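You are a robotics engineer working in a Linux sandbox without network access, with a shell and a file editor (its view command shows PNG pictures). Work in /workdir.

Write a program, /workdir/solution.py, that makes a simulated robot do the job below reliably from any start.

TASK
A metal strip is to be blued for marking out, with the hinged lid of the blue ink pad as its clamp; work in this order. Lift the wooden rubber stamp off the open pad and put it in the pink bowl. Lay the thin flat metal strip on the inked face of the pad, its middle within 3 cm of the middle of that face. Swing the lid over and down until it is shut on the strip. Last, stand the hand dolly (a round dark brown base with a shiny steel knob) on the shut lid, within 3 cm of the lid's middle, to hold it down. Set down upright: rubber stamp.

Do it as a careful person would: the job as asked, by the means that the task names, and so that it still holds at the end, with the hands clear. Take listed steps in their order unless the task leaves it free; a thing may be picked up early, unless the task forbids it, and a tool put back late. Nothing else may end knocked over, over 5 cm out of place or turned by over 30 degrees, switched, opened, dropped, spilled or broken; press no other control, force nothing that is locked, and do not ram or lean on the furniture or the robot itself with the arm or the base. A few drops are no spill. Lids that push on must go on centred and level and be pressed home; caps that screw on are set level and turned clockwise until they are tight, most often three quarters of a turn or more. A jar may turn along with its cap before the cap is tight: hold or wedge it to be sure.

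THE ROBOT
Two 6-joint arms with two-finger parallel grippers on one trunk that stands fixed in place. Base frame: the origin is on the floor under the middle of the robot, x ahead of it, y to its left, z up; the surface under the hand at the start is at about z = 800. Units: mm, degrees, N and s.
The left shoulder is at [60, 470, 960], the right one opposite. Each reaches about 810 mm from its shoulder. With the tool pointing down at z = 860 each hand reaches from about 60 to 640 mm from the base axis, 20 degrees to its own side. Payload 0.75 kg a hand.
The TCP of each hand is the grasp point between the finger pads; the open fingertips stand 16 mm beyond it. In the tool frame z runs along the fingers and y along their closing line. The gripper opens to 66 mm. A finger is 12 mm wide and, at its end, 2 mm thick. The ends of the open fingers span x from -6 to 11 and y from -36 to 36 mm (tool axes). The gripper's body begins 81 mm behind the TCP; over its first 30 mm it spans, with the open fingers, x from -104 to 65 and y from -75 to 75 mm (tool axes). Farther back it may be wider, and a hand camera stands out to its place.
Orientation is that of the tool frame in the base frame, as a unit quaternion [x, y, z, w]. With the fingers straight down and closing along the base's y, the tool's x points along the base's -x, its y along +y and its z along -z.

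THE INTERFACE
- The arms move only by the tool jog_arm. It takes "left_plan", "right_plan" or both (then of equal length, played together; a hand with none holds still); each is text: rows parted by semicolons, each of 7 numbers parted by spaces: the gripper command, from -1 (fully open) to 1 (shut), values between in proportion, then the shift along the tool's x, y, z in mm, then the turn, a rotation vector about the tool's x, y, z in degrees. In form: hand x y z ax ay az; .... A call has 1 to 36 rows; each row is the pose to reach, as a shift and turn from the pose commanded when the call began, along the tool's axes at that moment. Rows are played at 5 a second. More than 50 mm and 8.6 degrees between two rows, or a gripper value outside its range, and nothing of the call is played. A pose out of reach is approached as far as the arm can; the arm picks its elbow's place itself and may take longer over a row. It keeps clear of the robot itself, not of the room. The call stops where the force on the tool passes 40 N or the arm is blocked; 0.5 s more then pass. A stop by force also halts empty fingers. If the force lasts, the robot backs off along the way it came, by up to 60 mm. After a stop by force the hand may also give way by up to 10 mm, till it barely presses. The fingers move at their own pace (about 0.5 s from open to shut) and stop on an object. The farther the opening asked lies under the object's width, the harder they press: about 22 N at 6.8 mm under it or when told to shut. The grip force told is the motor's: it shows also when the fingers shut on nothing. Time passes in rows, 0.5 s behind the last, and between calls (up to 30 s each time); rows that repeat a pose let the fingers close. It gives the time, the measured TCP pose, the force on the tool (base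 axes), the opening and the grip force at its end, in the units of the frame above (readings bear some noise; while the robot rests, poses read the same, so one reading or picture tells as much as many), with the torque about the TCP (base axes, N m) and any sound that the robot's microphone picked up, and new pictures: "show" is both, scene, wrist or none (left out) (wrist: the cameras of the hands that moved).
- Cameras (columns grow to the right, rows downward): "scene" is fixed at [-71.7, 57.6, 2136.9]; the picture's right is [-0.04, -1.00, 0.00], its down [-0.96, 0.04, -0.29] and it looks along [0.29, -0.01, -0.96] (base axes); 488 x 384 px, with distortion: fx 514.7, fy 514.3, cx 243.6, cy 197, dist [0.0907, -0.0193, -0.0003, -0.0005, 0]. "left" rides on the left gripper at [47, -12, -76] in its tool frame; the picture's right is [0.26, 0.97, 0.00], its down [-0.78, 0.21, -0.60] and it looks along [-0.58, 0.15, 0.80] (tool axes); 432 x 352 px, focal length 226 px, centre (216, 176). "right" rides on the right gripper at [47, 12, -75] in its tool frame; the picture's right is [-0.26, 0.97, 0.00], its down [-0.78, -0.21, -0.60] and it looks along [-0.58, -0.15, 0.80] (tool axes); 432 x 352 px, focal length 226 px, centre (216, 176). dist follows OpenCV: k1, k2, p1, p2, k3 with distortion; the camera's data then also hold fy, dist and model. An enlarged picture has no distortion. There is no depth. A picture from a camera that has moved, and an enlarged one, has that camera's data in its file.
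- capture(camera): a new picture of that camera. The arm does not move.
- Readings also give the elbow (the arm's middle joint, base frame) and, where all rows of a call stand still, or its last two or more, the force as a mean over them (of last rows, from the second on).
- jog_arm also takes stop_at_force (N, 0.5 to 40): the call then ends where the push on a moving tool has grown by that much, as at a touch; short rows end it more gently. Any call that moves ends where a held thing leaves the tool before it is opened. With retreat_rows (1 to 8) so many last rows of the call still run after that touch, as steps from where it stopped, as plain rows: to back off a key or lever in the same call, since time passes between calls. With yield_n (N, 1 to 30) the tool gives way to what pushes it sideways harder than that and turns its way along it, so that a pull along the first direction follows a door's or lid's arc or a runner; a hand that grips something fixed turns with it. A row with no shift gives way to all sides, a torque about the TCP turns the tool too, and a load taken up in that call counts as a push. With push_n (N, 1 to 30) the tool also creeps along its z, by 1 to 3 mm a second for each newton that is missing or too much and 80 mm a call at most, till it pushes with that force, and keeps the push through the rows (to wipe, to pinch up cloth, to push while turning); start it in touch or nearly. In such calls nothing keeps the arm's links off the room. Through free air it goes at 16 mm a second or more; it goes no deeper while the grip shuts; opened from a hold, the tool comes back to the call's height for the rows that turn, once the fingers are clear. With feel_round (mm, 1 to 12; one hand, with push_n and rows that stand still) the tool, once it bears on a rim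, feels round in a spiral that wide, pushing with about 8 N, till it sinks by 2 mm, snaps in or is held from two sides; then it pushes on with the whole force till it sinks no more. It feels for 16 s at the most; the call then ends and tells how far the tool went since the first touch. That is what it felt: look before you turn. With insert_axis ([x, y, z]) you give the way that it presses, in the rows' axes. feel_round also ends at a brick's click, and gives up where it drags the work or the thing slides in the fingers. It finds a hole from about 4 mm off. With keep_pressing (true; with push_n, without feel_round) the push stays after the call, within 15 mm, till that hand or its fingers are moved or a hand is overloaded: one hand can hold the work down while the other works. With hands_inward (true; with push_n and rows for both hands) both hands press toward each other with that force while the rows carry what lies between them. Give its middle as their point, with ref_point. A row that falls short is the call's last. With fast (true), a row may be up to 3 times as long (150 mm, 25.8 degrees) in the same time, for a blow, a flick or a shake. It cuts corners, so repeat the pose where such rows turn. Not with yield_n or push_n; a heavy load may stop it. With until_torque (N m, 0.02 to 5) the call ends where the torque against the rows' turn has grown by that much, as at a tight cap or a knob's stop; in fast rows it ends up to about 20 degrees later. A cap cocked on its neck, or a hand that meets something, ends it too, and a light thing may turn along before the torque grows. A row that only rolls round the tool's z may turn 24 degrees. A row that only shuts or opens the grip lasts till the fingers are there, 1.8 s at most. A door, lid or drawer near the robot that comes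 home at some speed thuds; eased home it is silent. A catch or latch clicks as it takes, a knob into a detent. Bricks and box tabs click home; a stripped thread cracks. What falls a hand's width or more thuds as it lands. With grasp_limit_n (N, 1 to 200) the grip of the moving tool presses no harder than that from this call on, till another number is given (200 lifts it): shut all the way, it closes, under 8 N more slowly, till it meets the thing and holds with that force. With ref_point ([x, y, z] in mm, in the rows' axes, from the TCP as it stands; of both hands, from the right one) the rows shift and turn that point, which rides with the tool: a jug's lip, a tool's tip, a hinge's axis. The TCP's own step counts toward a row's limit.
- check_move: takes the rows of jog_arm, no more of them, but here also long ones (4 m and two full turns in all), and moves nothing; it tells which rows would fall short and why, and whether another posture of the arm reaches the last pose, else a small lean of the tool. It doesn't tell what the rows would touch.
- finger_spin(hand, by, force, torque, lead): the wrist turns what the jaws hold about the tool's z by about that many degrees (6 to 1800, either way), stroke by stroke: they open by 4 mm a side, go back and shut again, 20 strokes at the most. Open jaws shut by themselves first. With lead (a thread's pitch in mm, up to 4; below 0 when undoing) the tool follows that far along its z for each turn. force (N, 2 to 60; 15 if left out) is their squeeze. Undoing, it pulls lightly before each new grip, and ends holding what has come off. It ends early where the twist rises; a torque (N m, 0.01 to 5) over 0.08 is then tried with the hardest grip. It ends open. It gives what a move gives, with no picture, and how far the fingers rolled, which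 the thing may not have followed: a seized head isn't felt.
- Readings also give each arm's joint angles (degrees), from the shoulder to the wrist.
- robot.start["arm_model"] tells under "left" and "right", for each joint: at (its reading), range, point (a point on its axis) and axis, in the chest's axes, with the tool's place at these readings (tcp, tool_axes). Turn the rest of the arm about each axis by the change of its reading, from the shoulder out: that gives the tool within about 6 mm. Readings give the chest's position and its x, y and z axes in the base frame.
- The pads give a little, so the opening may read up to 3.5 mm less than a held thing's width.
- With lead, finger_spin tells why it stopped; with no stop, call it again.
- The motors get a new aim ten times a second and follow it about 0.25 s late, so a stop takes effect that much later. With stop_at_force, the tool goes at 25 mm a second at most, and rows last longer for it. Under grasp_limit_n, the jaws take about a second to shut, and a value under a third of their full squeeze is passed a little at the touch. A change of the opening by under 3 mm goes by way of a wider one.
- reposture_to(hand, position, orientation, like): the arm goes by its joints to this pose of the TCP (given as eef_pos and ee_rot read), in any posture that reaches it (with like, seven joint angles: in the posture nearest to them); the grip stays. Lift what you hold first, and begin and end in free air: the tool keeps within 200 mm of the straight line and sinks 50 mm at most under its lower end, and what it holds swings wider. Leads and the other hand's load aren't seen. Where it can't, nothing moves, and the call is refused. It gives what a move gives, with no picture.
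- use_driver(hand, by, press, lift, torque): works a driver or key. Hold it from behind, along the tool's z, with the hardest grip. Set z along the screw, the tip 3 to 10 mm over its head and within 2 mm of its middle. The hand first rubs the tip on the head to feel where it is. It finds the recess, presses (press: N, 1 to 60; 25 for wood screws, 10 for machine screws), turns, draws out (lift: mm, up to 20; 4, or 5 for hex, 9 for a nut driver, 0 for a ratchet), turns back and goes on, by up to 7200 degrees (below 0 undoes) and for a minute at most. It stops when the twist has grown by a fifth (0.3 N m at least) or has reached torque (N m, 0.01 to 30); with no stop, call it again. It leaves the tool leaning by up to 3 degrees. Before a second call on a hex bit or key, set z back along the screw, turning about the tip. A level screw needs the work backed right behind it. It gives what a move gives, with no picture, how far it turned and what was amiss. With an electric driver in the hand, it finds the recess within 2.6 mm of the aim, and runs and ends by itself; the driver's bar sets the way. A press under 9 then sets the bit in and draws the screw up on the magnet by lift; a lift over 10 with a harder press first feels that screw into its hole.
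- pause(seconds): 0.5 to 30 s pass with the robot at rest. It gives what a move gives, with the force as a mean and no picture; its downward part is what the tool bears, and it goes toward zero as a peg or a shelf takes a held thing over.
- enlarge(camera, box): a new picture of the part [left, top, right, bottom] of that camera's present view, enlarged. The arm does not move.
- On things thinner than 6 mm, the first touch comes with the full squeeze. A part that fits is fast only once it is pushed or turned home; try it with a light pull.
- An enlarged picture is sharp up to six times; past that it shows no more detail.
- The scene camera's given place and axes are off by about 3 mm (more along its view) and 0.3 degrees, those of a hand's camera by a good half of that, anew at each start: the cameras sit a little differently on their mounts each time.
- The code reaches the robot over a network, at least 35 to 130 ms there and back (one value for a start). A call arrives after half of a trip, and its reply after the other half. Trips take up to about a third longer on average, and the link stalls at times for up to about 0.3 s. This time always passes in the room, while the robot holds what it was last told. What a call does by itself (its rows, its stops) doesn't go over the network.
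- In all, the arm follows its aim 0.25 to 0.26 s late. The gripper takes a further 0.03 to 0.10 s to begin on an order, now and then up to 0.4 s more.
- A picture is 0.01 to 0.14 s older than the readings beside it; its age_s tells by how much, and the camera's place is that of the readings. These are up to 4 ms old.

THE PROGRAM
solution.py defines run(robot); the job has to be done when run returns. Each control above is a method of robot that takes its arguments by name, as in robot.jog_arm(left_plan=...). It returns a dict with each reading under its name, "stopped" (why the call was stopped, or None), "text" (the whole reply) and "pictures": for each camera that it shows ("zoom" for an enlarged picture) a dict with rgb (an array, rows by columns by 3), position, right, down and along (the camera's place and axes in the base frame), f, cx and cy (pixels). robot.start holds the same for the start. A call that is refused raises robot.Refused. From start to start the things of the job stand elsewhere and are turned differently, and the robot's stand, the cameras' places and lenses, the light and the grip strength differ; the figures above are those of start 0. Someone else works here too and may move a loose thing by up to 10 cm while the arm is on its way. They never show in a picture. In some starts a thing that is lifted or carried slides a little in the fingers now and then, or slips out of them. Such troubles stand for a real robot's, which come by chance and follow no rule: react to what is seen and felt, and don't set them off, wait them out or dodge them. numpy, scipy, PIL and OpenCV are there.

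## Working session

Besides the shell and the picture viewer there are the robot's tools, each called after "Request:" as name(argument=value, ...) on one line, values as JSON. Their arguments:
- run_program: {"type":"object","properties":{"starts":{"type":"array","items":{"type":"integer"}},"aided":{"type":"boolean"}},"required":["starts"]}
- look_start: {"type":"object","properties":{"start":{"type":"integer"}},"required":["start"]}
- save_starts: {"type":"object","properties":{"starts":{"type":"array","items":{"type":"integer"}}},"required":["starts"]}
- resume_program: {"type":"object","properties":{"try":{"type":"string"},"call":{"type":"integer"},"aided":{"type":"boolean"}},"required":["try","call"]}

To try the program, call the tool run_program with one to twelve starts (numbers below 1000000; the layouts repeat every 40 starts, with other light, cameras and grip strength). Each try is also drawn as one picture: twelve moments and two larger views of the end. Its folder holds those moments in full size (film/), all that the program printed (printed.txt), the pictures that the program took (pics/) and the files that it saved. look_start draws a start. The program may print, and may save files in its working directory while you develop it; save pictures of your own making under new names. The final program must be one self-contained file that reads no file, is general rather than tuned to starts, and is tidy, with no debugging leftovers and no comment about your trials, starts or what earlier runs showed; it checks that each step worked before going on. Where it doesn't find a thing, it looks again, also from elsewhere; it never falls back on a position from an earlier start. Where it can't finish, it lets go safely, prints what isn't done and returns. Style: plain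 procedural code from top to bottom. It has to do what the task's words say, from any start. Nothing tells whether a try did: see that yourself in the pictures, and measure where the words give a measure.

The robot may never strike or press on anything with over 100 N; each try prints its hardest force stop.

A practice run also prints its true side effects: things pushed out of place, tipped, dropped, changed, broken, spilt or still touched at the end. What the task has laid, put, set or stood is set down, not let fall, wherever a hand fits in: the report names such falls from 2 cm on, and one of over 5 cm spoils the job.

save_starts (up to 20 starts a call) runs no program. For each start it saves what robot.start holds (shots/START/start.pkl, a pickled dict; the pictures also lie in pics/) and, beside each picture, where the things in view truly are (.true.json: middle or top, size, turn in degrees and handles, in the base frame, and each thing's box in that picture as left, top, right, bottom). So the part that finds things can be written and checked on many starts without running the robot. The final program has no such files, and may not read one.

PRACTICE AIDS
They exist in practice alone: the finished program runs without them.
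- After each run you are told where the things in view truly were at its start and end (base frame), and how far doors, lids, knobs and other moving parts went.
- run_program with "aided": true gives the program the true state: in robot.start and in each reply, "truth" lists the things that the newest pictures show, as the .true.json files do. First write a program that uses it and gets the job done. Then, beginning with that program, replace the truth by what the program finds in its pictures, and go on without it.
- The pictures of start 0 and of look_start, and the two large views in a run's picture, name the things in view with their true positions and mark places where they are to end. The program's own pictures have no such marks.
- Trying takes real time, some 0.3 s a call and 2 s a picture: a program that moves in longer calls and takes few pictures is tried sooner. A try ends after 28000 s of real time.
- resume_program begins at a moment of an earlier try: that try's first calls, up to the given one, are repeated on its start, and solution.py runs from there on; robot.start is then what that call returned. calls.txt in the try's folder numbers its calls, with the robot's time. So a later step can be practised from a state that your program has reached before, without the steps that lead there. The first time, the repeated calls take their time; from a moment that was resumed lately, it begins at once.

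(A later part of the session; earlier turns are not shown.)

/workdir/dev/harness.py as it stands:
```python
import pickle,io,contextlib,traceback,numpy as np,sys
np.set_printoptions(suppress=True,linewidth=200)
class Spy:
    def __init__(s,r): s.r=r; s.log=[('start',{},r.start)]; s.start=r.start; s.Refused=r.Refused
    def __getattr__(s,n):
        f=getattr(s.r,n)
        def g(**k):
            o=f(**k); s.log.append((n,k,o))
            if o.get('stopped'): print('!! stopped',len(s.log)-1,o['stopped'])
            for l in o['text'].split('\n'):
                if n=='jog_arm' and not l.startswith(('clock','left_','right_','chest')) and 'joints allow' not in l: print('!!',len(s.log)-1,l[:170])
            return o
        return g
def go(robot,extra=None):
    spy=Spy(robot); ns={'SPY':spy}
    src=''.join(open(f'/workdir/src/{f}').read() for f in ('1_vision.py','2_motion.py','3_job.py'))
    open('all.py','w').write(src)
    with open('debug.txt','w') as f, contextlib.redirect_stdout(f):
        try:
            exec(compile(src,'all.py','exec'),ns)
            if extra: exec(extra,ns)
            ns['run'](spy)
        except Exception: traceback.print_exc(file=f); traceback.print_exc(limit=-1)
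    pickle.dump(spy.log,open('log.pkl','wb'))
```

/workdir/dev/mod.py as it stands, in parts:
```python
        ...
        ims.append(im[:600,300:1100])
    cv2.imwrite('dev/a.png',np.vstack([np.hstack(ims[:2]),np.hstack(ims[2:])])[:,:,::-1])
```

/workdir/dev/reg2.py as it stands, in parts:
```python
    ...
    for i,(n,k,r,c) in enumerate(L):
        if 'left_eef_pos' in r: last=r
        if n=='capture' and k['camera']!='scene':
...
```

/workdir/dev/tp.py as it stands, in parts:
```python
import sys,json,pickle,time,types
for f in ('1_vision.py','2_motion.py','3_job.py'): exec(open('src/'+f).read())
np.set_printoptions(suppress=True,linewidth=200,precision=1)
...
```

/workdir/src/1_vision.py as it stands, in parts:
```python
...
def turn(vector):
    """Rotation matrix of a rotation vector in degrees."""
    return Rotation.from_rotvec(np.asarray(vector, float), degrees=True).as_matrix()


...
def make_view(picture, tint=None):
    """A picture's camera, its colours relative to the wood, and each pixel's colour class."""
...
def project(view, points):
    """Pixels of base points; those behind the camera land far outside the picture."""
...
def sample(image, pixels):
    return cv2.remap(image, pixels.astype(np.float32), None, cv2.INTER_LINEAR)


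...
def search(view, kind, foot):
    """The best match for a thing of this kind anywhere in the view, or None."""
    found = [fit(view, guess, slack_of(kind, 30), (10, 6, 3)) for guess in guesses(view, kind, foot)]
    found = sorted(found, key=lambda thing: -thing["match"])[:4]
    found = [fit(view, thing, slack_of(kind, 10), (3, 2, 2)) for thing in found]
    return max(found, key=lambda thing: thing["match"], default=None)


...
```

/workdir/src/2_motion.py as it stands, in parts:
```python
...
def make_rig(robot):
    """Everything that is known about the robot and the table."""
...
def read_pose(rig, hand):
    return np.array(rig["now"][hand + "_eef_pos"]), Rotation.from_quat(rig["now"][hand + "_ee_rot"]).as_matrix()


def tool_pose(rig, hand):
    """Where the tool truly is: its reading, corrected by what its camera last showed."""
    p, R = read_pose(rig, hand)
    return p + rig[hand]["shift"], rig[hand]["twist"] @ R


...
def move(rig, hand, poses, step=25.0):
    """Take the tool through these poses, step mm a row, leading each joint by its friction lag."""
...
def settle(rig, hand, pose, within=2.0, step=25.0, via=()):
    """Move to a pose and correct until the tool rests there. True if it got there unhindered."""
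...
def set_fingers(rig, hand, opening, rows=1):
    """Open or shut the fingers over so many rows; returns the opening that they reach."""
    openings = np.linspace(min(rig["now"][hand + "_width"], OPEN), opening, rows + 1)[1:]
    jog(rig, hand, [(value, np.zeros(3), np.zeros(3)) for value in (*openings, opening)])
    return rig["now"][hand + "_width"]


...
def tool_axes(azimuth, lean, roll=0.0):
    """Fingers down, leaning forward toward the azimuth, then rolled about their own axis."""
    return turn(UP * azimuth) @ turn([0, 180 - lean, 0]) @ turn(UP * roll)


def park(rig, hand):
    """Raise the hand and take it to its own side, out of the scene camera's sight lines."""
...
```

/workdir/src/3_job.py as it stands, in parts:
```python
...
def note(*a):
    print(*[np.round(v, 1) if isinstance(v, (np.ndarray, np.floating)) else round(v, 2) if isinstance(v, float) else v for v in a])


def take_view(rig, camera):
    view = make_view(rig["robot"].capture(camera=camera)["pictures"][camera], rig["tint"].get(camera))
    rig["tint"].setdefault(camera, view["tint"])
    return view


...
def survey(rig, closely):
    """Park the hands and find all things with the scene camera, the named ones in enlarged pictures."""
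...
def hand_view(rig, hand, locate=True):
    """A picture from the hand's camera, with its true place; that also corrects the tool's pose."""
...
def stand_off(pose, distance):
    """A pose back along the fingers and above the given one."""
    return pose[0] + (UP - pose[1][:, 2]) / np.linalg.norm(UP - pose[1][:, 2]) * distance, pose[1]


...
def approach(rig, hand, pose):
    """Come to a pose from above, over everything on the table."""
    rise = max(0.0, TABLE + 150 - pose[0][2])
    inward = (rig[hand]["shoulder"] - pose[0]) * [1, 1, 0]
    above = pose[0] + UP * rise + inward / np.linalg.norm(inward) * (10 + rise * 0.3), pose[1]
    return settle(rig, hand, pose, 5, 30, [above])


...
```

```bash
cd /workdir && cat runs/006_start3/debug.txt; echo; cat runs/006_start0/debug.txt
```

```text
  scene pad [350.5 104.8 800. ] 0.0 120.89 0.89
  scene bowl [512.8 -31.7 800. ] -0.0 0.0 0.97
  scene stamp [340.9 104.7 813. ] -180.0 0.0 0.95
  scene strip [471.2 216.8 800. ] 179.3 0.0 1.0
  scene dolly [302.5 -23.1 800. ] 0.0 0.0 1.0
pick stamp right 24.8 lean 24.0 24.0 0.0
  locate right 237 [-0.9  7.7  3.4] [ 0.8 -0.5  0.8]
  hand [ 0.6 -0.3  0. ] 0.89
  near [ 0.9  0.7 -2.4] 0.69 miss [-0.6  0.6 -3.5]
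  width 27.0 32.0
  hold [-0.8  0.3 -1.3] [-2.4 -2.  -5.2] 0.69 27.0
  locate right 60 [-2.   7.5  3. ] [ 0.6 -0.9  0.6]
  hold [-0.6 -0.2  0.7] [0.1 0.9 0.1] 0.76 27.0
  base [-1.2 -1.1 -0. ] 0.57
  touch True [-1.2  1.1 -1.8] upright [-0.  -1.8 57. ]
  hold [-1.5  0.6  0.4] [-1.8 -2.4 -0.1] 0.7 27.0
  scene pad [350.6 104.8 800. ] -0.0 120.97 0.89
  scene bowl [513.2 -31.9 800. ] 0.0 0.0 1.0
  scene stamp [505.1 -29.7 804. ] -20.1 0.0 0.97
  scene strip [471.1 217.2 800. ] 179.7 0.0 1.0
  scene dolly [302.6 -23.1 800. ] 0.0 0.0 1.0
pick strip left 0.0 lean 0.0 0.0 0.0
  locate left 220 [-0.1 -1.8  0.6] [ 0.2 -2.5 -0.4]
  hand [-0.1 -0.1  0. ] 1.0
  near [ 0.5 -0.3 -0.3] 1.0 miss [0.6 0.4 0.6]
  touch True 7.9 0.6
  width 14.7 32.3
  hold [ 0.2 -1.  -0.9] [1.2 1.7 0. ] 0.88 14.7
  locate left 35 [-1.5 -3.1  0.5] [ 0.1 -1.9 -0.4]
  hold [-0.2  0.4 -0.3] [-1.6 -0.6  0.1] 0.82 14.7
  base [ 0.4 -0.4 -0. ] 0.59
  touch True [-0.9  1.  -0.1] upright [ 0.2 -2.  57. ]
  hold [ 0.1  0.3 -0.4] [ 0.2  0.9 -0.1] 0.95 14.7
  scene pad [348.2 102.1 800. ] -0.1 123.86 0.9
  scene bowl [513.3 -31.8 800. ] 0.0 0.0 1.0
  scene stamp [505.1 -29.6 804. ] 159.8 0.0 0.97
  scene strip [342.5 104.4 813. ] 36.8 0.0 1.0
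  scene dolly [302.5 -23.1 800. ] 0.0 0.0 1.0
lid left 0.0 lean 0.0 -51.9 -28
  locate left 228 [-1.9 -2.2 -0.1] [-0.2 -2.6  0.2]
  hand [-1.9 -2.9  0. ] 125.82 0.33
  at [ 1.5 -0.1  0.9] []
  at [-0.9 -0.3 -1.6] []
  at [0.  1.3 1.5] []
  at [-1.  -1.7  1.3] []
  at [ 0.6 -0.7 -0.4] []
  touch True [ 0.5 -0.1 -8.6]
  scene pad [336.2 104.2 800. ] 175.7 25.09 0.95
  scene bowl [513.2 -31.9 800. ] 0.0 0.0 1.0
  scene stamp [505.3 -29.5 804. ] -19.8 0.0 0.97
  scene strip [297.2 -10.6 800. ] 121.4 0.0 0.57
  scene dolly [302.5 -22.9 800. ] -0.0 0.0 1.0
pick dolly left 34.4 lean 0.0 0.0 0.0
  locate left 311 [-3.5 -3.9  0. ] [-1.  -2.3  0.3]
  hand [-0.1 -0.2 -0. ] 0.84
  near [ 0.8 -0.5  0.4] 0.73 miss [ 1.4 -0.1  0.3]
  width 34.6 31.8
  hold [ 0.4 -0.3 -0. ] [ 0.3  0.2 -1.2] 0.78 34.6
  locate left 179 [-1.4 -2.1  0.2] [-0.7 -2.5 -0.3]
  hold [-1.5  0.6  0.8] [ 0.   1.5 -0.9] 0.79 34.6
  base [-3.  3.  0.] 0.73
!! 100 heard: thud
  touch True [ 0.  -1.4 -3. ] upright [ 1.  -0.2 57. ]
  hold [ 0.1 -0.2  0.1] [-0.2  1.2  0.6] 0.78 34.6
  scene pad [331.4 104.5 800. ] -4.1 33.24 0.94
  scene bowl [513.2 -31.9 800. ] 0.0 0.0 1.0
  scene stamp [505.2 -29.8 804. ] -20.3 0.0 0.97
  scene strip [323.9 123.3 813. ] 143.7 0.0 0.6
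  scene dolly [332.  106.1 813. ] 0.0 0.0 0.98

  scene pad [402. 101. 800.] 0.6 113.7 0.92
  scene bowl [ 532.9 -196.7  800. ] 0.0 0.0 0.77
  scene stamp [393.6 101.5 813. ] 0.4 0.0 0.9
  scene strip [312.5 239.4 800. ] 0.2 0.0 0.99
  scene dolly [288.3  38.9 800. ] 0.0 0.0 0.85
pick stamp right 32.0 lean 32.0 32.0 0.0
  locate right 217 [ 4.6 -8.2 -4. ] [-0.9  1.3 -2. ]
  hand [-0.5 -0.8 -0. ] 0.84
  near [-1.9 -1.5  0.5] 0.65 miss [-1.7 -2.3 -0.3]
  near [ 0.8  0.8 -0.9] 0.69 miss [ 0.8 -0.6 -1.8]
  width 28.2 21.8
  hold [-0.1 -1.8  1.7] [ 0.1 -0.4 -0.4] 0.72 28.2
  locate right 178 [ 4.1 -7.5 -3.3] [ 0.   1.7 -1.7]
  hold [-0.3  1.   2. ] [ 6.7 -1.8  3.9] 0.73 28.1
  base [ 3.2 -2.   0. ] 0.49
  touch True [ 1.6  0.6 -5.7] upright [-4.4  2.2 56.8]
  hold [-0.7  0.4  5.5] [-2.4 -3.6 -8.4] 0.63 27.9
  scene pad [401.4 100.8 800. ] 0.7 114.02 0.92
  scene bowl [ 533.9 -195.8  800. ] 0.0 0.0 1.0
  scene stamp [ 532.9 -196.7  804. ] 146.8 0.0 0.95
  scene strip [312.9 240.4 800. ] 0.5 0.0 1.0
  scene dolly [288.2  38.9 800. ] 0.0 0.0 0.86
pick strip left 0.0 lean 0.0 0.0 0.0
  locate left 277 [-0.9 -6.5  2.3] [-1.2 -0.4 -1.7]
  hand [-0.5 -0.1  0. ] 1.0
  near [ 0.  -0.3 -0.5] 1.0 miss [ 1.9 -0.7 -0.7]
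  touch True 8.1 -0.7
  width 15.0 22.2
  hold [-1.2  1.6 -0.9] [ 0.2  1.2 -1.7] 0.91 15.0
  locate left 68 [-1.4 -8.4  2.4] [-1.5 -0.2 -1.8]
  hold [ 1.4 -0.3 -0.7] [-1.6 -0.3  0. ] 0.82 15.0
  base [ 0.1  0.2 -0. ] 0.7
  touch True [3.3 0.2 0.2] upright [-0.7 -2.2 57. ]
  hold [-0.  -0.1 -0.1] [ 0.7  0.2 -0. ] 0.94 15.0
  scene pad [396.6  96.  800. ] 1.0 115.36 0.94
  scene bowl [ 533.9 -195.9  800. ] 0.0 0.0 1.0
  scene stamp [ 533.4 -197.   804. ] 148.5 0.0 0.95
  scene strip [397.8  98.6 813. ] 42.0 0.0 1.0
  scene dolly [288.2  39.  800. ] -0.0 0.0 0.85
lid left 0.0 lean 0.0 -48.0 28
  locate left 371 [-0.8 -7.1  2.7] [-1.4 -0.5 -2. ]
  hand [-0.2  0.6  0. ] 116.26 0.65
  at [ 1.9  3.5 -1.8] []
  at [1.1 0.7 1.2] []
  at [1.2 0.4 0.2] []
  at [-0.9 -0.5 -0.4] []
  touch False [ -2.   -1.5 -25.6]
  scene pad [363.1  75.9 800. ] -135.7 164.47 0.98
  scene bowl [ 533.9 -195.9  800. ] 0.0 0.0 1.0
  scene stamp [ 531.9 -196.4  804. ] 144.7 0.0 0.95
  scene strip [313.5  26.7 800. ] 84.1 0.0 1.0
  scene dolly [242.4  -1.6 800. ] 0.0 0.0 0.96
pick dolly right 27.8 lean 20.0 20.0 0.0
  locate right 180 [  5.2 -11.4  -3.8] [-0.8  0.3 -2.2]
  hand [1.  0.2 0. ] 0.86
  near [-0.8 -0.6 -0.2] 0.77 miss [-0.9  0.7  0.7]
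  width 35.0 21.7
  hold [-0.9 -2.2 -0.8] [ 0.2  2.4 -0.5] 0.81 35.0
  locate right 182 [ 4.4 -9.5 -3.6] [-1.2  0.8 -2.4]
  hold [-0.6 -0.2  0.5] [-0.4 -0.4  0.8] 0.88 35.0
  base [9.8 4.7 0. ] 0.1
  touch True [1.9 0.2 9.8] upright [ 1.   0.6 57. ]
  hold [ 0.4  0.1 -0.2] [0.4 0.3 0.3] 0.85 35.0
  scene pad [365.8  77.8 800. ] -136.9 158.15 0.87
  scene bowl [ 534.  -195.8  800. ] 0.0 0.0 1.0
  scene stamp [ 533.  -196.4  804. ] -31.5 0.0 0.96
  scene strip [330.6  46.2 800. ] 74.2 0.0 1.0
  scene dolly [367.1  74.5 813. ] 0.0 0.0 0.78
```

View /workdir/runs/006_start0/film.png

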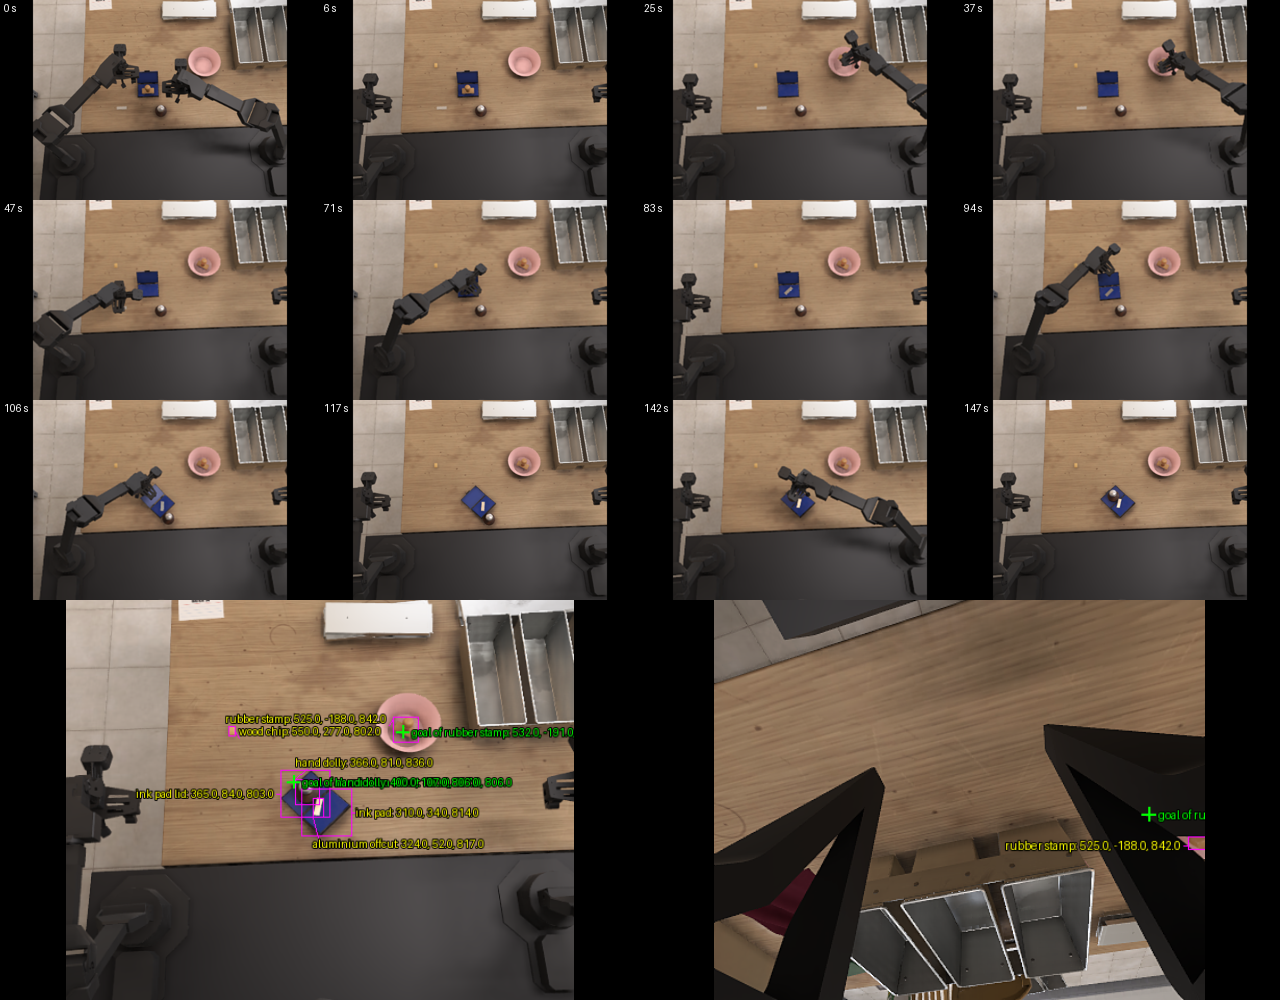

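```bash
cd /workdir && ls runs/006_start0/pics | tr '\n' ' '; echo; ls runs/006_start0/film; cat dev/mont.py; cut -c1-110 runs/006_start0/calls.txt | sed -n 45,95p
```

```text
000_left.json 000_left.png 000_right.json 000_right.png 000_scene.json 000_scene.png 004_scene.json 004_scene.png 005_zoom.json 005_zoom.png 006_zoom.json 006_zoom.png 010_right.json 010_right.png 012_right.json 012_right.png 014_right.json 014_right.png 018_right.json 018_right.png 021_right.json 021_right.png 032_right.json 032_right.png 037_scene.json 037_scene.png 038_zoom.json 038_zoom.png 039_zoom.json 039_zoom.png 042_left.json 042_left.png 044_left.json 044_left.png 054_left.json 054_left.png 056_left.json 056_left.png 065_left.json 065_left.png 071_scene.json 071_scene.png 072_zoom.json 072_zoom.png 076_left.json 076_left.png 084_left.json 084_left.png 087_left.json 087_left.png 089_left.json 089_left.png 091_left.json 091_left.png 106_scene.json 106_scene.png 107_zoom.json 107_zoom.png 108_zoom.json 108_zoom.png 111_right.json 111_right.png 117_right.json 117_right.png 120_right.json 120_right.png 123_right.json 123_right.png 128_right.json 128_right.png 133_scene.json 133_scene.png 134_zoom.json 134_zoom.png 
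00_0s.png
01_6s.png
02_25s.png
03_37s.png
04_47s.png
05_71s.png
06_83s.png
07_94s.png
08_106s.png
09_117s.png
10_142s.png
11_147s.png
import pickle,cv2,numpy as np
for k in range(0,40,10):
    ims=[]
    for s in range(k,k+10):
        d=pickle.load(open(f'shots/{s}/start.pkl','rb'))
        im=np.ascontiguousarray(d['pictures']['scene']['rgb'][:,:,::-1]); cv2.putText(im,str(s),(5,20),0,.7,(0,255,255),2); ims.append(im)
    ims+= [ims[0]*0]*2
    cv2.imwrite(f'dev/m{k}.png',np.vstack([np.hstack(ims[i:i+4]) for i in (0,4,8)]))
45 66.3 s capture
46 69.3 s jog_arm
47 69.3 s capture
48 71.0 s jog_arm
49 71.7 s jog_arm
50 72.5 s jog_arm
51 73.2 s jog_arm
52 74.0 s jog_arm
53 74.7 s jog_arm
54 75.5 s jog_arm
55 75.5 s capture
56 77.5 s jog_arm
57 79.1 s jog_arm
58 82.8 s jog_arm
59 82.8 s capture
60 83.2 s enlarge
61 87.5 s jog_arm
62 88.2 s jog_arm
63 88.2 s capture
64 90.0 s jog_arm
65 92.1 s jog_arm
66 93.0 s jog_arm
67 93.7 s jog_arm
68 94.5 s jog_arm
69 97.0 s jog_arm
70 97.1 s capture
71 99.7 s jog_arm
72 99.7 s capture
73 102.3 s jog_arm
74 102.3 s capture
75 104.7 s jog_arm
76 104.8 s capture
77 105.5 s jog_arm
78 106.3 s jog_arm
79 107.0 s jog_arm
80 107.8 s jog_arm
81 108.5 s jog_arm
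82 109.3 s jog_arm
83 110.0 s jog_arm
84 110.8 s jog_arm
85 111.5 s jog_arm
86 112.3 s jog_arm
87 113.7 s jog_arm
88 117.1 s jog_arm
89 117.1 s capture
90 117.6 s enlarge
91 118.2 s enlarge
92 122.5 s jog_arm
93 123.2 s jog_arm
94 123.3 s capture
95 125.4 s jog_arm
```

```bash
cd /workdir && cat > dev/m.py <<'E'
"""montage: python3 dev/m.py run cols name1 name2 ... (names are picture numbers or fNN for film)"""
import sys,glob,cv2,numpy as np
run=sys.argv[1]; cols=int(sys.argv[2]); ims=[]
for n in sys.argv[3:]:
    r=run
    if ':' in n: r,n=n.split(':')
    f=glob.glob(f'runs/{r}/film/{n[1:]}*.png' if n[0]=='f' else f'runs/{r}/pics/{int(n):03d}_*.png')[0]
    im=cv2.imread(f)
    if 'left' in f or 'right' in f: im=np.ascontiguousarray(im[::-1,::-1])
    im=cv2.resize(im,(400,320),interpolation=cv2.INTER_AREA); cv2.putText(im,f.split('/')[-1][:-4],(4,16),0,.5,(0,255,255),1); ims.append(im)
while len(ims)%cols: ims.append(ims[0]*0)
cv2.imwrite('dev/a.png',np.vstack([np.hstack(ims[i:i+cols]) for i in range(0,len(ims),cols)]))
E
ls runs/006_start3/pics | grep png | tr '\n' ' '; python3 dev/m.py 006_start0 4 56 65 72 76 84 87 89 91
```

```text
000_left.png 000_right.png 000_scene.png 004_scene.png 005_zoom.png 006_zoom.png 010_right.png 014_right.png 018_right.png 021_right.png 030_right.png 035_scene.png 036_zoom.png 037_zoom.png 040_left.png 042_left.png 051_left.png 054_left.png 062_left.png 067_scene.png 068_zoom.png 072_left.png 078_left.png 080_left.png 083_left.png 085_left.png 087_left.png 097_scene.png 098_zoom.png 099_zoom.png 103_left.png 106_left.png 110_left.png 112_left.png 122_left.png 127_scene.png 128_zoom.png 
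```

View /workdir/dev/a.png

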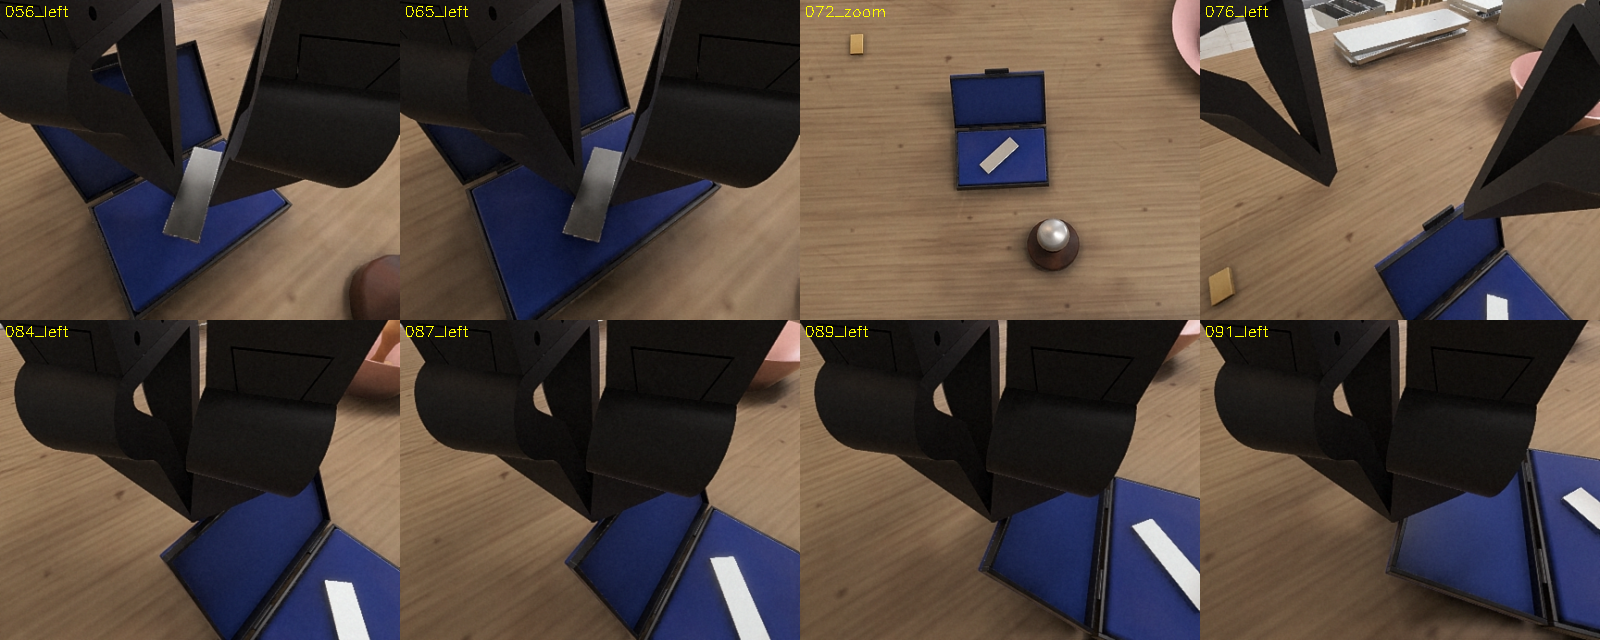

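```bash
cd /workdir && python3 dev/m.py 006_start3 4 72 78 80 83 85 87 98 128; python3 -c "
import json;print(json.dumps([t for t in json.load(open('shots/3/pics/000_scene.true.json'))['things'] if 'pad' in t['name']]))"
```

```text
[{"name": "ink pad", "centre": [351.0, 100.0, 806.0], "size": [110.0, 72.0, 13.0], "yaw": -90.0, "tilt": 0, "foot_top_z": [800.0, 813.0], "box": [226, 169, 292, 237]}, {"name": "ink pad lid", "centre": [412.0, 100.0, 841.0], "moves": "turns", "axis": [0.0, 1.0, 0.0], "pivot": [388.0, 100.0, 811.0], "now": 120.6, "shut_open": [0.0, 170.0], "box": [256, 193, 314, 251]}]
```

View /workdir/dev/a.png

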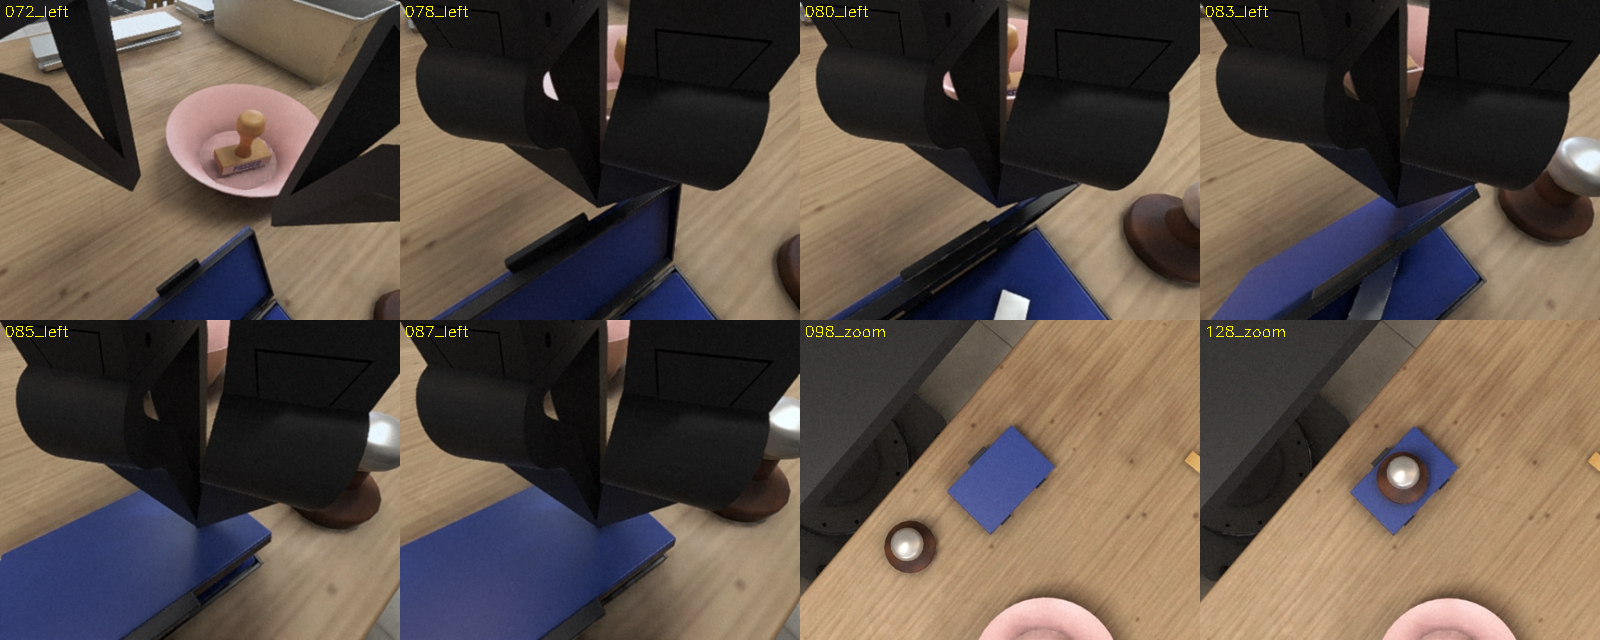

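```bash
cd /workdir && cat > dev/x_grip.py <<'E'
def run(robot):
    rig=make_rig(robot); park(rig,'right'); park(rig,'left')
    P=np.array([520.,200.,1080.])
    for roll in (0,90):
        settle(rig,'left',(P,tool_axes(-30,85,roll)),2,30)
        for op in (66,28,0):
            set_fingers(rig,'left',op)
            wide=take_view(rig,'scene'); p,R=read_pose(rig,'left')
            c=project(wide,p-R[:,2]*75); h=150*wide['f'][0]/np.linalg.norm(p-wide['p'])
            robot.enlarge(camera='scene',box=[int(c[0]-h*1.27),int(c[1]-h),int(c[0]+h*1.27),int(c[1]+h)])
        set_fingers(rig,'left',66)
E
cat > solution.py <<'E'
import sys; sys.path.insert(0,'/workdir/dev')
import harness
def run(robot): harness.go(robot,open('/workdir/dev/x_grip.py').read())
E
```

```text
(no output)
```

Request:
run_program(starts=[0], aided=true)

```text
start 0: the program ran to its end; ended at 32 s after 32 calls; force stops 0; side effects: none; picture: runs/007_start0/film.png
truly, at the start (base frame, mm): rubber stamp middle [390.0, 107.0, 851.0], turned -90.0 degrees; pink bowl top [531.0, -192.0, 804.0], turned 115.0 degrees; aluminium offcut middle [311.0, 246.0, 801.0], turned -90.0 degrees; ink pad middle [400.0, 107.0, 806.0], turned -90.0 degrees; ink pad lid middle [461.0, 107.0, 841.0], turned to 120.6 degrees (shut 0.0, open 170.0); hand dolly middle [286.0, 45.0, 831.0], turned 48.0 degrees; wood chip middle [550.0, 277.0, 802.0], turned -90.0 degrees; pink bowl middle [531.0, -192.0, 828.0], turned 115.0 degrees
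truly, at the end (base frame, mm): rubber stamp middle [390.0, 107.0, 851.0], turned -90.0 degrees; pink bowl top [531.0, -192.0, 804.0], turned 115.0 degrees; aluminium offcut middle [311.0, 246.0, 801.0], turned -90.0 degrees; ink pad middle [400.0, 107.0, 806.0], turned -90.0 degrees; ink pad lid middle [461.0, 107.0, 841.0], turned to 120.6 degrees (shut 0.0, open 170.0); hand dolly middle [286.0, 45.0, 831.0], turned 48.0 degrees; wood chip middle [550.0, 277.0, 802.0], turned -90.0 degrees; large loaf tin set middle [645.0, -550.0, 855.0], turned -90.0 degrees
truly, parts that move: ink pad lid turns from 0 (shut) to 170 (open) degrees: 120.6 at the start, 120.6 to 120.6 on the way, 120.6 at the end
```

```bash
cd /workdir && cat runs/007_start0/debug.txt; cat > dev/g.py <<'E'
import pickle,numpy as np,cv2
for f in ('1_vision.py','2_motion.py'): exec(open('src/'+f).read())
log=pickle.load(open('runs/007_start0/log.pkl','rb')); ims=[]
for n,k,o in log:
    if 'left_eef_pos' in o: now=o
    if n=='enlarge':
        v=make_view(o['pictures']['zoom']); p=np.array(now['left_eef_pos']); R=Rotation.from_quat(now['left_ee_rot']).as_matrix()
        # rectify onto the tool plane that faces the camera most
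        ax=1 if abs(R[2,0])>abs(R[2,1]) else 0
        zz,uu=np.meshgrid(np.arange(40,-200,-0.5),np.arange(-120,120,0.5))
        G=p+zz[...,None]*R[:,2]+uu[...,None]*R[:,ax]
        im=sample((255*(v['rgb']/255.)**0.55).astype(np.uint8),project(v,G))[:,:,::-1].copy()
        for z in range(40,-200,-20): cv2.line(im,((40-z)*2,0),((40-z)*2,480),(0,255,255) if z==0 else (200,200,0),1); cv2.putText(im,str(z),((40-z)*2+2,12),0,.35,(0,0,255),1)
        for u in range(-120,120,20): cv2.line(im,(0,(u+120)*2),(480,(u+120)*2),(0,255,255) if u==0 else (200,200,0),1); cv2.putText(im,'xy'[ax]+str(u),(2,(u+120)*2-2),0,.35,(0,0,255),1)
        ims.append(im)
cv2.imwrite('dev/a.png',np.vstack([np.hstack(ims[:3]),np.hstack(ims[3:])]))
E
python3 dev/g.py
```

```text
!! 3 left hand out of reach, approached as far as the arm can: row 15 (row 15: the arm can't take that pose from this posture; short by 20.0 mm and 5.0 degrees)
!! 4 left hand out of reach, approached as far as the arm can: row 1 (row 1: the arm can't take that pose from this posture; short by 20.0 mm and 5.0 degrees)
!! 5 left hand out of reach, approached as far as the arm can: row 1 (row 1: the arm can't take that pose from this posture; short by 21.0 mm and 5.0 degrees)
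!! 6 left hand out of reach, approached as far as the arm can: row 1 (row 1: the arm can't take that pose from this posture; short by 18.0 mm and 5.0 degrees)
!! 7 left hand out of reach, approached as far as the arm can: row 1 (row 1: the arm can't take that pose from this posture; short by 19.0 mm and 5.0 degrees)
!! 19 left hand out of reach, approached as far as the arm can: row 1 (row 1: joint 4 at its end (1 is at the shoulder); short by 17.0 mm and 2.0 degrees)
!! 21 left hand out of reach, approached as far as the arm can: row 1 (row 1: joint 4 at its end (1 is at the shoulder); short by 6.0 mm and 1.0 degrees)
```

View /workdir/dev/a.png

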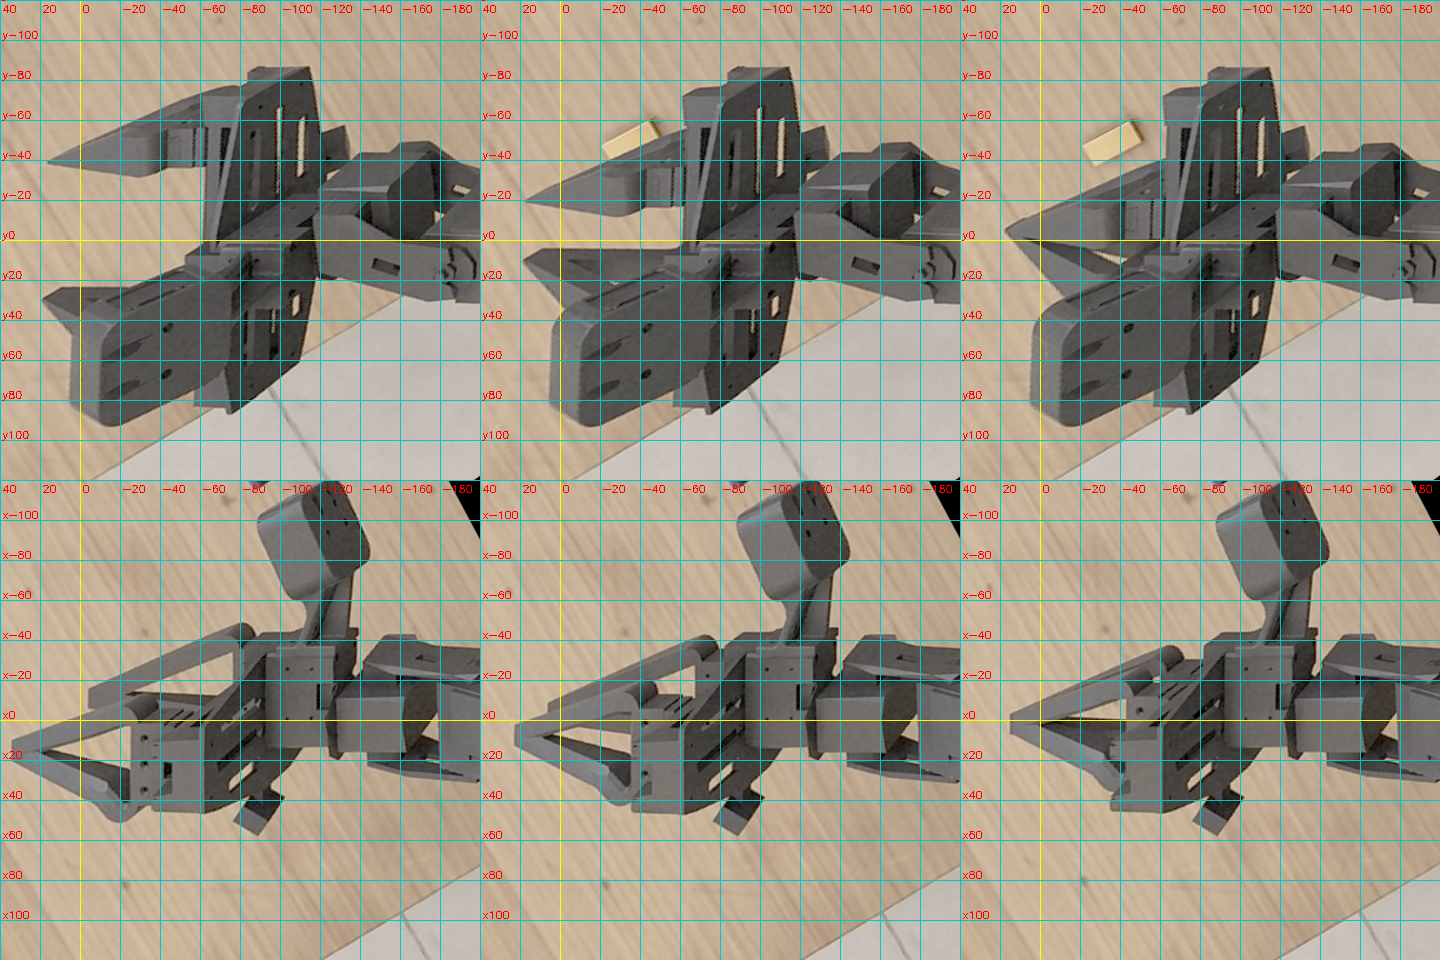

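```bash
cd /workdir && cat > dev/x_grip.py <<'E'
def run(robot):
    rig=make_rig(robot); park(rig,'right'); park(rig,'left')
    wide=take_view(rig,'scene')
    P=np.array([330.,-20.,1020.]); d=P+[0,50,0]-wide['p']; d/=np.linalg.norm(d)
    z=np.array([-0.15,-1,0.]); z-=d*(z@d); z/=np.linalg.norm(z)
    R0=np.c_[d,np.cross(z,d),z]
    for roll in (0,90):
        settle(rig,'left',(P,R0@turn(UP*roll)),2,30)
        for op in (66,28,0):
            set_fingers(rig,'left',op)
            p,R=read_pose(rig,'left')
            c=project(wide,p-R[:,2]*75); h=150*wide['f'][0]/np.linalg.norm(p-wide['p'])
            robot.enlarge(camera='scene',box=[int(c[0]-h*1.27),int(c[1]-h),int(c[0]+h*1.27),int(c[1]+h)])
        set_fingers(rig,'left',66)
E
```

```text
(no output)
```

Request:
run_program(starts=[0], aided=true)

```text
start 0: the program ran to its end; ended at 28 s after 24 calls; force stops 0; side effects: none; picture: runs/008_start0/film.png
truly, at the start (base frame, mm): rubber stamp middle [390.0, 107.0, 851.0], turned -90.0 degrees; pink bowl top [531.0, -192.0, 804.0], turned 115.0 degrees; aluminium offcut middle [311.0, 246.0, 801.0], turned -90.0 degrees; ink pad middle [400.0, 107.0, 806.0], turned -90.0 degrees; ink pad lid middle [461.0, 107.0, 841.0], turned to 120.6 degrees (shut 0.0, open 170.0); hand dolly middle [286.0, 45.0, 831.0], turned 48.0 degrees; wood chip middle [550.0, 277.0, 802.0], turned -90.0 degrees; pink bowl middle [531.0, -192.0, 828.0], turned 115.0 degrees
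truly, at the end (base frame, mm): rubber stamp middle [390.0, 107.0, 851.0], turned -90.0 degrees; pink bowl top [531.0, -192.0, 804.0], turned 115.0 degrees; aluminium offcut middle [311.0, 246.0, 801.0], turned -90.0 degrees; ink pad middle [400.0, 107.0, 806.0], turned -90.0 degrees; ink pad lid middle [461.0, 107.0, 841.0], turned to 120.6 degrees (shut 0.0, open 170.0); hand dolly middle [286.0, 45.0, 831.0], turned 48.0 degrees; pink bowl middle [531.0, -192.0, 828.0], turned 115.0 degrees; wood chip middle [550.0, 277.0, 802.0], turned -90.0 degrees; large loaf tin set middle [645.0, -550.0, 855.0], turned -90.0 degrees
truly, parts that move: ink pad lid turns from 0 (shut) to 170 (open) degrees: 120.6 at the start, 120.6 to 120.6 on the way, 120.6 at the end
```

```bash
cd /workdir && cat runs/008_start0/debug.txt | cut -c1-150; sed -i 's/007_start0/008_start0/' dev/g.py; python3 dev/g.py
```

```text
!! 13 left hand out of reach, approached as far as the arm can: row 6 (row 6: joint 6 at its end (1 is at the shoulder); short by 3.0 mm and 6.0 degre
!! 14 left hand out of reach, approached as far as the arm can: row 1 (row 1: joint 6 at its end (1 is at the shoulder); short by 1.0 mm and 4.0 degre
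!! 15 left hand out of reach, approached as far as the arm can: row 1 (row 1: joint 6 at its end (1 is at the shoulder); short by 2.0 mm and 4.0 degre
!! 16 left hand out of reach, approached as far as the arm can: row 1 (row 1: joint 6 at its end (1 is at the shoulder); short by 2.0 mm and 4.0 degre
!! 17 left hand out of reach, approached as far as the arm can: row 1 (row 1: joint 6 at its end (1 is at the shoulder); short by 2.0 mm and 4.0 degre
```

View /workdir/dev/a.png

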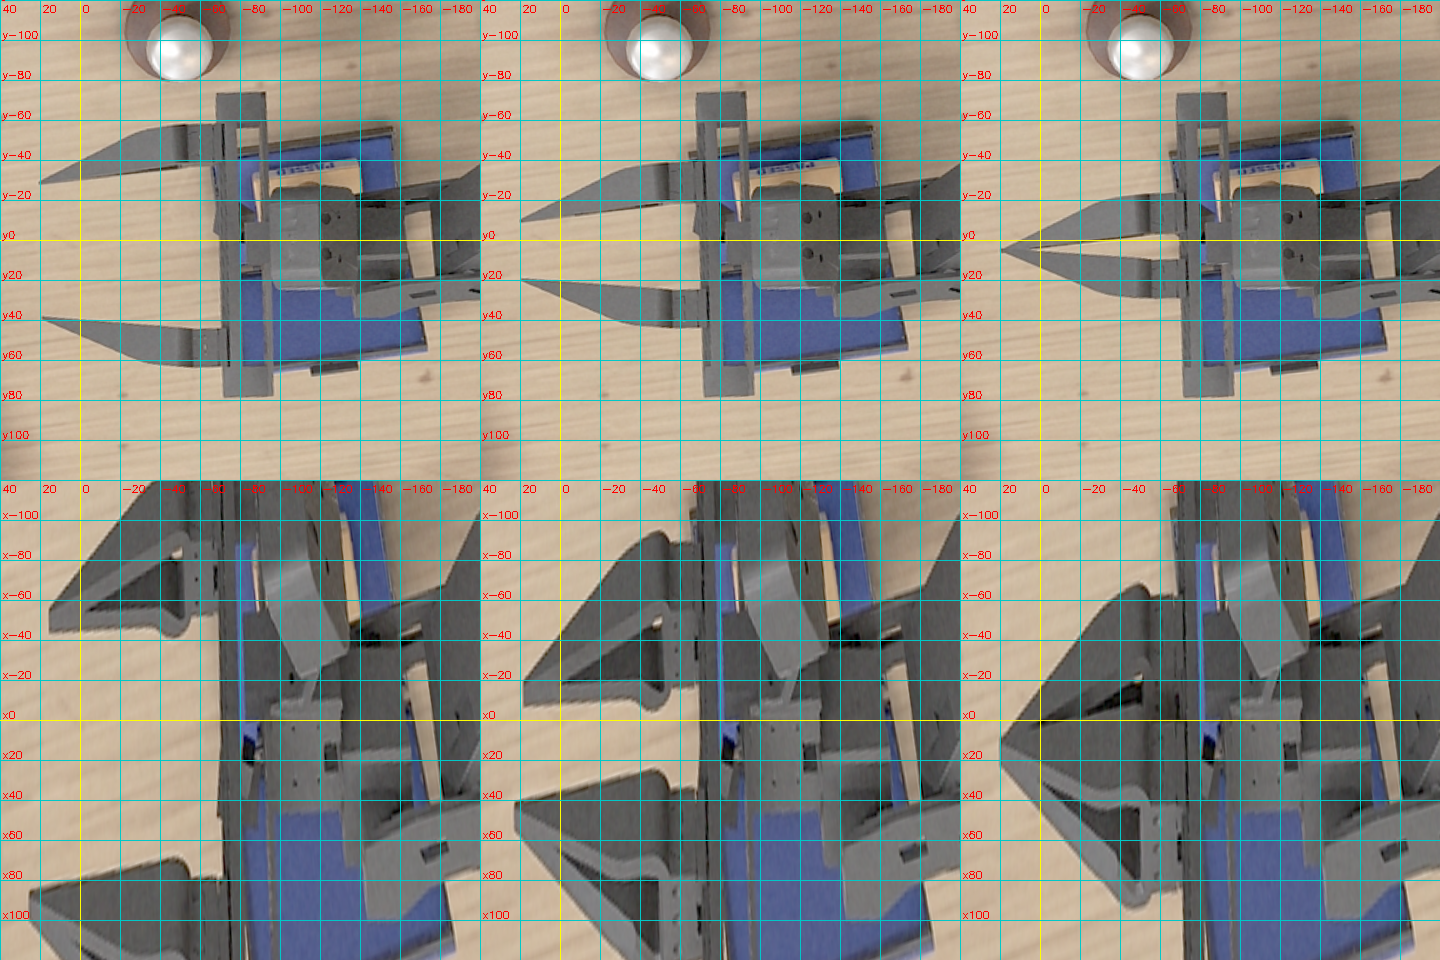

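```bash
cd /workdir && python3 -c "
import pickle,numpy as np
log=pickle.load(open('runs/008_start0/log.pkl','rb'))
S=log[0][2]
for h in ('left','right'): print(S['arm_model'][h]['range'])
for i,(n,k,o) in enumerate(log):
    if n=='jog_arm' and i<19: print(i,o['left_joint angles'])
log=pickle.load(open('runs/006_start0/log.pkl','rb'))
for i,(n,k,o) in enumerate(log):
    if n=='jog_arm' and i in (34,44,61,77): print(i,o['left_joint angles'])
"
```

```text
[[-175.0, 175.0], [-104.0, 70.0], [0.0, 0.0], [2.0, 178.0], [-175.0, 175.0], [-105.0, 126.0], [-175.0, 175.0]]
[[-175.0, 175.0], [-104.0, 70.0], [0.0, 0.0], [2.0, 178.0], [-175.0, 175.0], [-105.0, 126.0], [-175.0, 175.0]]
1 [41.0, 8.8, 0.0, 82.2, -0.2, 89.4, 40.8]
2 [-0.1, -32.4, 0.0, 123.8, 0.5, 89.1, -0.2]
4 [43.8, 24.8, 0.0, 102.8, 111.7, 60.5, -152.6]
5 [44.4, 24.9, 0.0, 102.5, 113.1, 60.9, -152.8]
6 [44.5, 24.9, 0.0, 102.5, 113.3, 60.9, -153.1]
8 [44.5, 24.8, 0.0, 102.5, 113.3, 61.2, -153.1]
10 [44.5, 24.8, 0.0, 102.5, 113.6, 61.2, -153.4]
12 [44.5, 24.8, 0.0, 102.5, 113.5, 61.2, -153.2]
13 [44.6, 24.7, 0.0, 102.0, 111.8, 61.1, -174.8]
14 [44.6, 24.7, 0.0, 101.5, 111.3, 61.0, -174.8]
15 [44.5, 24.7, 0.0, 101.1, 110.6, 61.0, -174.7]
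16 [44.4, 24.7, 0.0, 100.6, 110.1, 61.0, -174.8]
17 [44.3, 24.7, 0.0, 100.2, 109.0, 60.7, -174.7]
18 [44.3, 24.6, 0.0, 100.1, 109.0, 60.6, -174.7]
34 [42.4, 6.7, 0.0, 116.3, -1.2, 57.1, -47.1]
44 [41.7, 12.8, 0.0, 121.0, -0.1, 47.5, -45.4]
61 [38.0, 43.7, 0.0, 45.1, -1.5, 92.3, -7.8]
77 [47.1, 31.5, 0.0, 87.6, -0.6, 62.3, 1.6]
```

```bash
cd /workdir && cat > dev/harness.py <<'E'
import pickle,io,contextlib,traceback,numpy as np,sys,os,re,glob
np.set_printoptions(suppress=True,linewidth=200)
class Spy:
    def __init__(s,r,first=None):
        s.r=r; s.start=r.start; s.Refused=r.Refused
        if 'arm_model' not in s.start: s.start={**first,**r.start}
        s.log=[('start',{},s.start)]
    def __getattr__(s,n):
        f=getattr(s.r,n)
        def g(**k):
            o=f(**k); s.log.append((n,k,o))
            if o.get('stopped'): print('!! stopped',len(s.log)-1,o['stopped'])
            for l in o['text'].split('\n'):
                if n=='jog_arm' and not l.startswith(('clock','left_','right_','chest')) and 'joints allow' not in l: print('!!',len(s.log)-1,l[:170])
            return o
        return g
def go(robot,extra=None):
    first=None
    if 'arm_model' not in robot.start:
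        n=re.search(r'start(\d+)',os.getcwd()).group(1)
        first=pickle.load(open(sorted(glob.glob(f'/workdir/runs/*_start{n}/log.pkl'))[-1],'rb'))[0][2]
    spy=Spy(robot,first); ns={'SPY':spy}
    src=''.join(open(f).read() for f in sorted(glob.glob('/workdir/src/*.py')))
    open('all.py','w').write(src)
    with open('debug.txt','w') as f, contextlib.redirect_stdout(f):
        try:
            exec(compile(src,'all.py','exec'),ns)
            if extra: exec(extra,ns)
            ns['run'](spy)
        except Exception: traceback.print_exc(file=f); traceback.print_exc(limit=-1)
    pickle.dump(spy.log,open('log.pkl','wb'))
E
cat > dev/x_lid.py <<'E'
def truth(robot):
    o=robot.capture(camera='scene'); T=o['truth']; T=T['things'] if isinstance(T,dict) and 'things' in T else T
    if isinstance(T,dict): T=[t for v in T.values() for t in (v['things'] if isinstance(v,dict) else v)]
    T={t['name']:t for t in T}
    a,b=T.get('ink pad',{}),T.get('ink pad lid',{})
    return a.get('centre'),a.get('yaw'),a.get('tilt'),b.get('now')
def run(robot):
    rig=make_rig(robot)
    survey(rig,('pad',))
    pad=rig['things']['pad']; hand='left'; pad['lid']=120.6
    R=tool_axes(AZ,LEAN)
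    def tip(x,z): return (pad['p']+pad['R']@(HINGE+[x,SIDE,z])-R[:,2]*TIP,R)
    approach(rig,hand,stand_off(tip(*PATH[0]),50)); hand_view(rig,hand)
    set_fingers(rig,hand,GAP)
    settle(rig,hand,tip(*PATH[0]),2,12); hand_view(rig,hand)
    for q in PATH:
        move(rig,hand,[tip(*q)],4)
        p,Q=tool_pose(rig,hand); note((p+Q[:,2]*TIP-pad['p'])@pad['R']-HINGE,truth(robot))
E
cat > solution.py <<'E'
import sys; sys.path.insert(0,'/workdir/dev')
import harness
def run(robot): harness.go(robot,'AZ=0;LEAN=0;SIDE=0;GAP=0;PATH=[(x,50) for x in range(68,0,-6)]\n'+open('/workdir/dev/x_lid.py').read())
E
```

```text
(no output)
```

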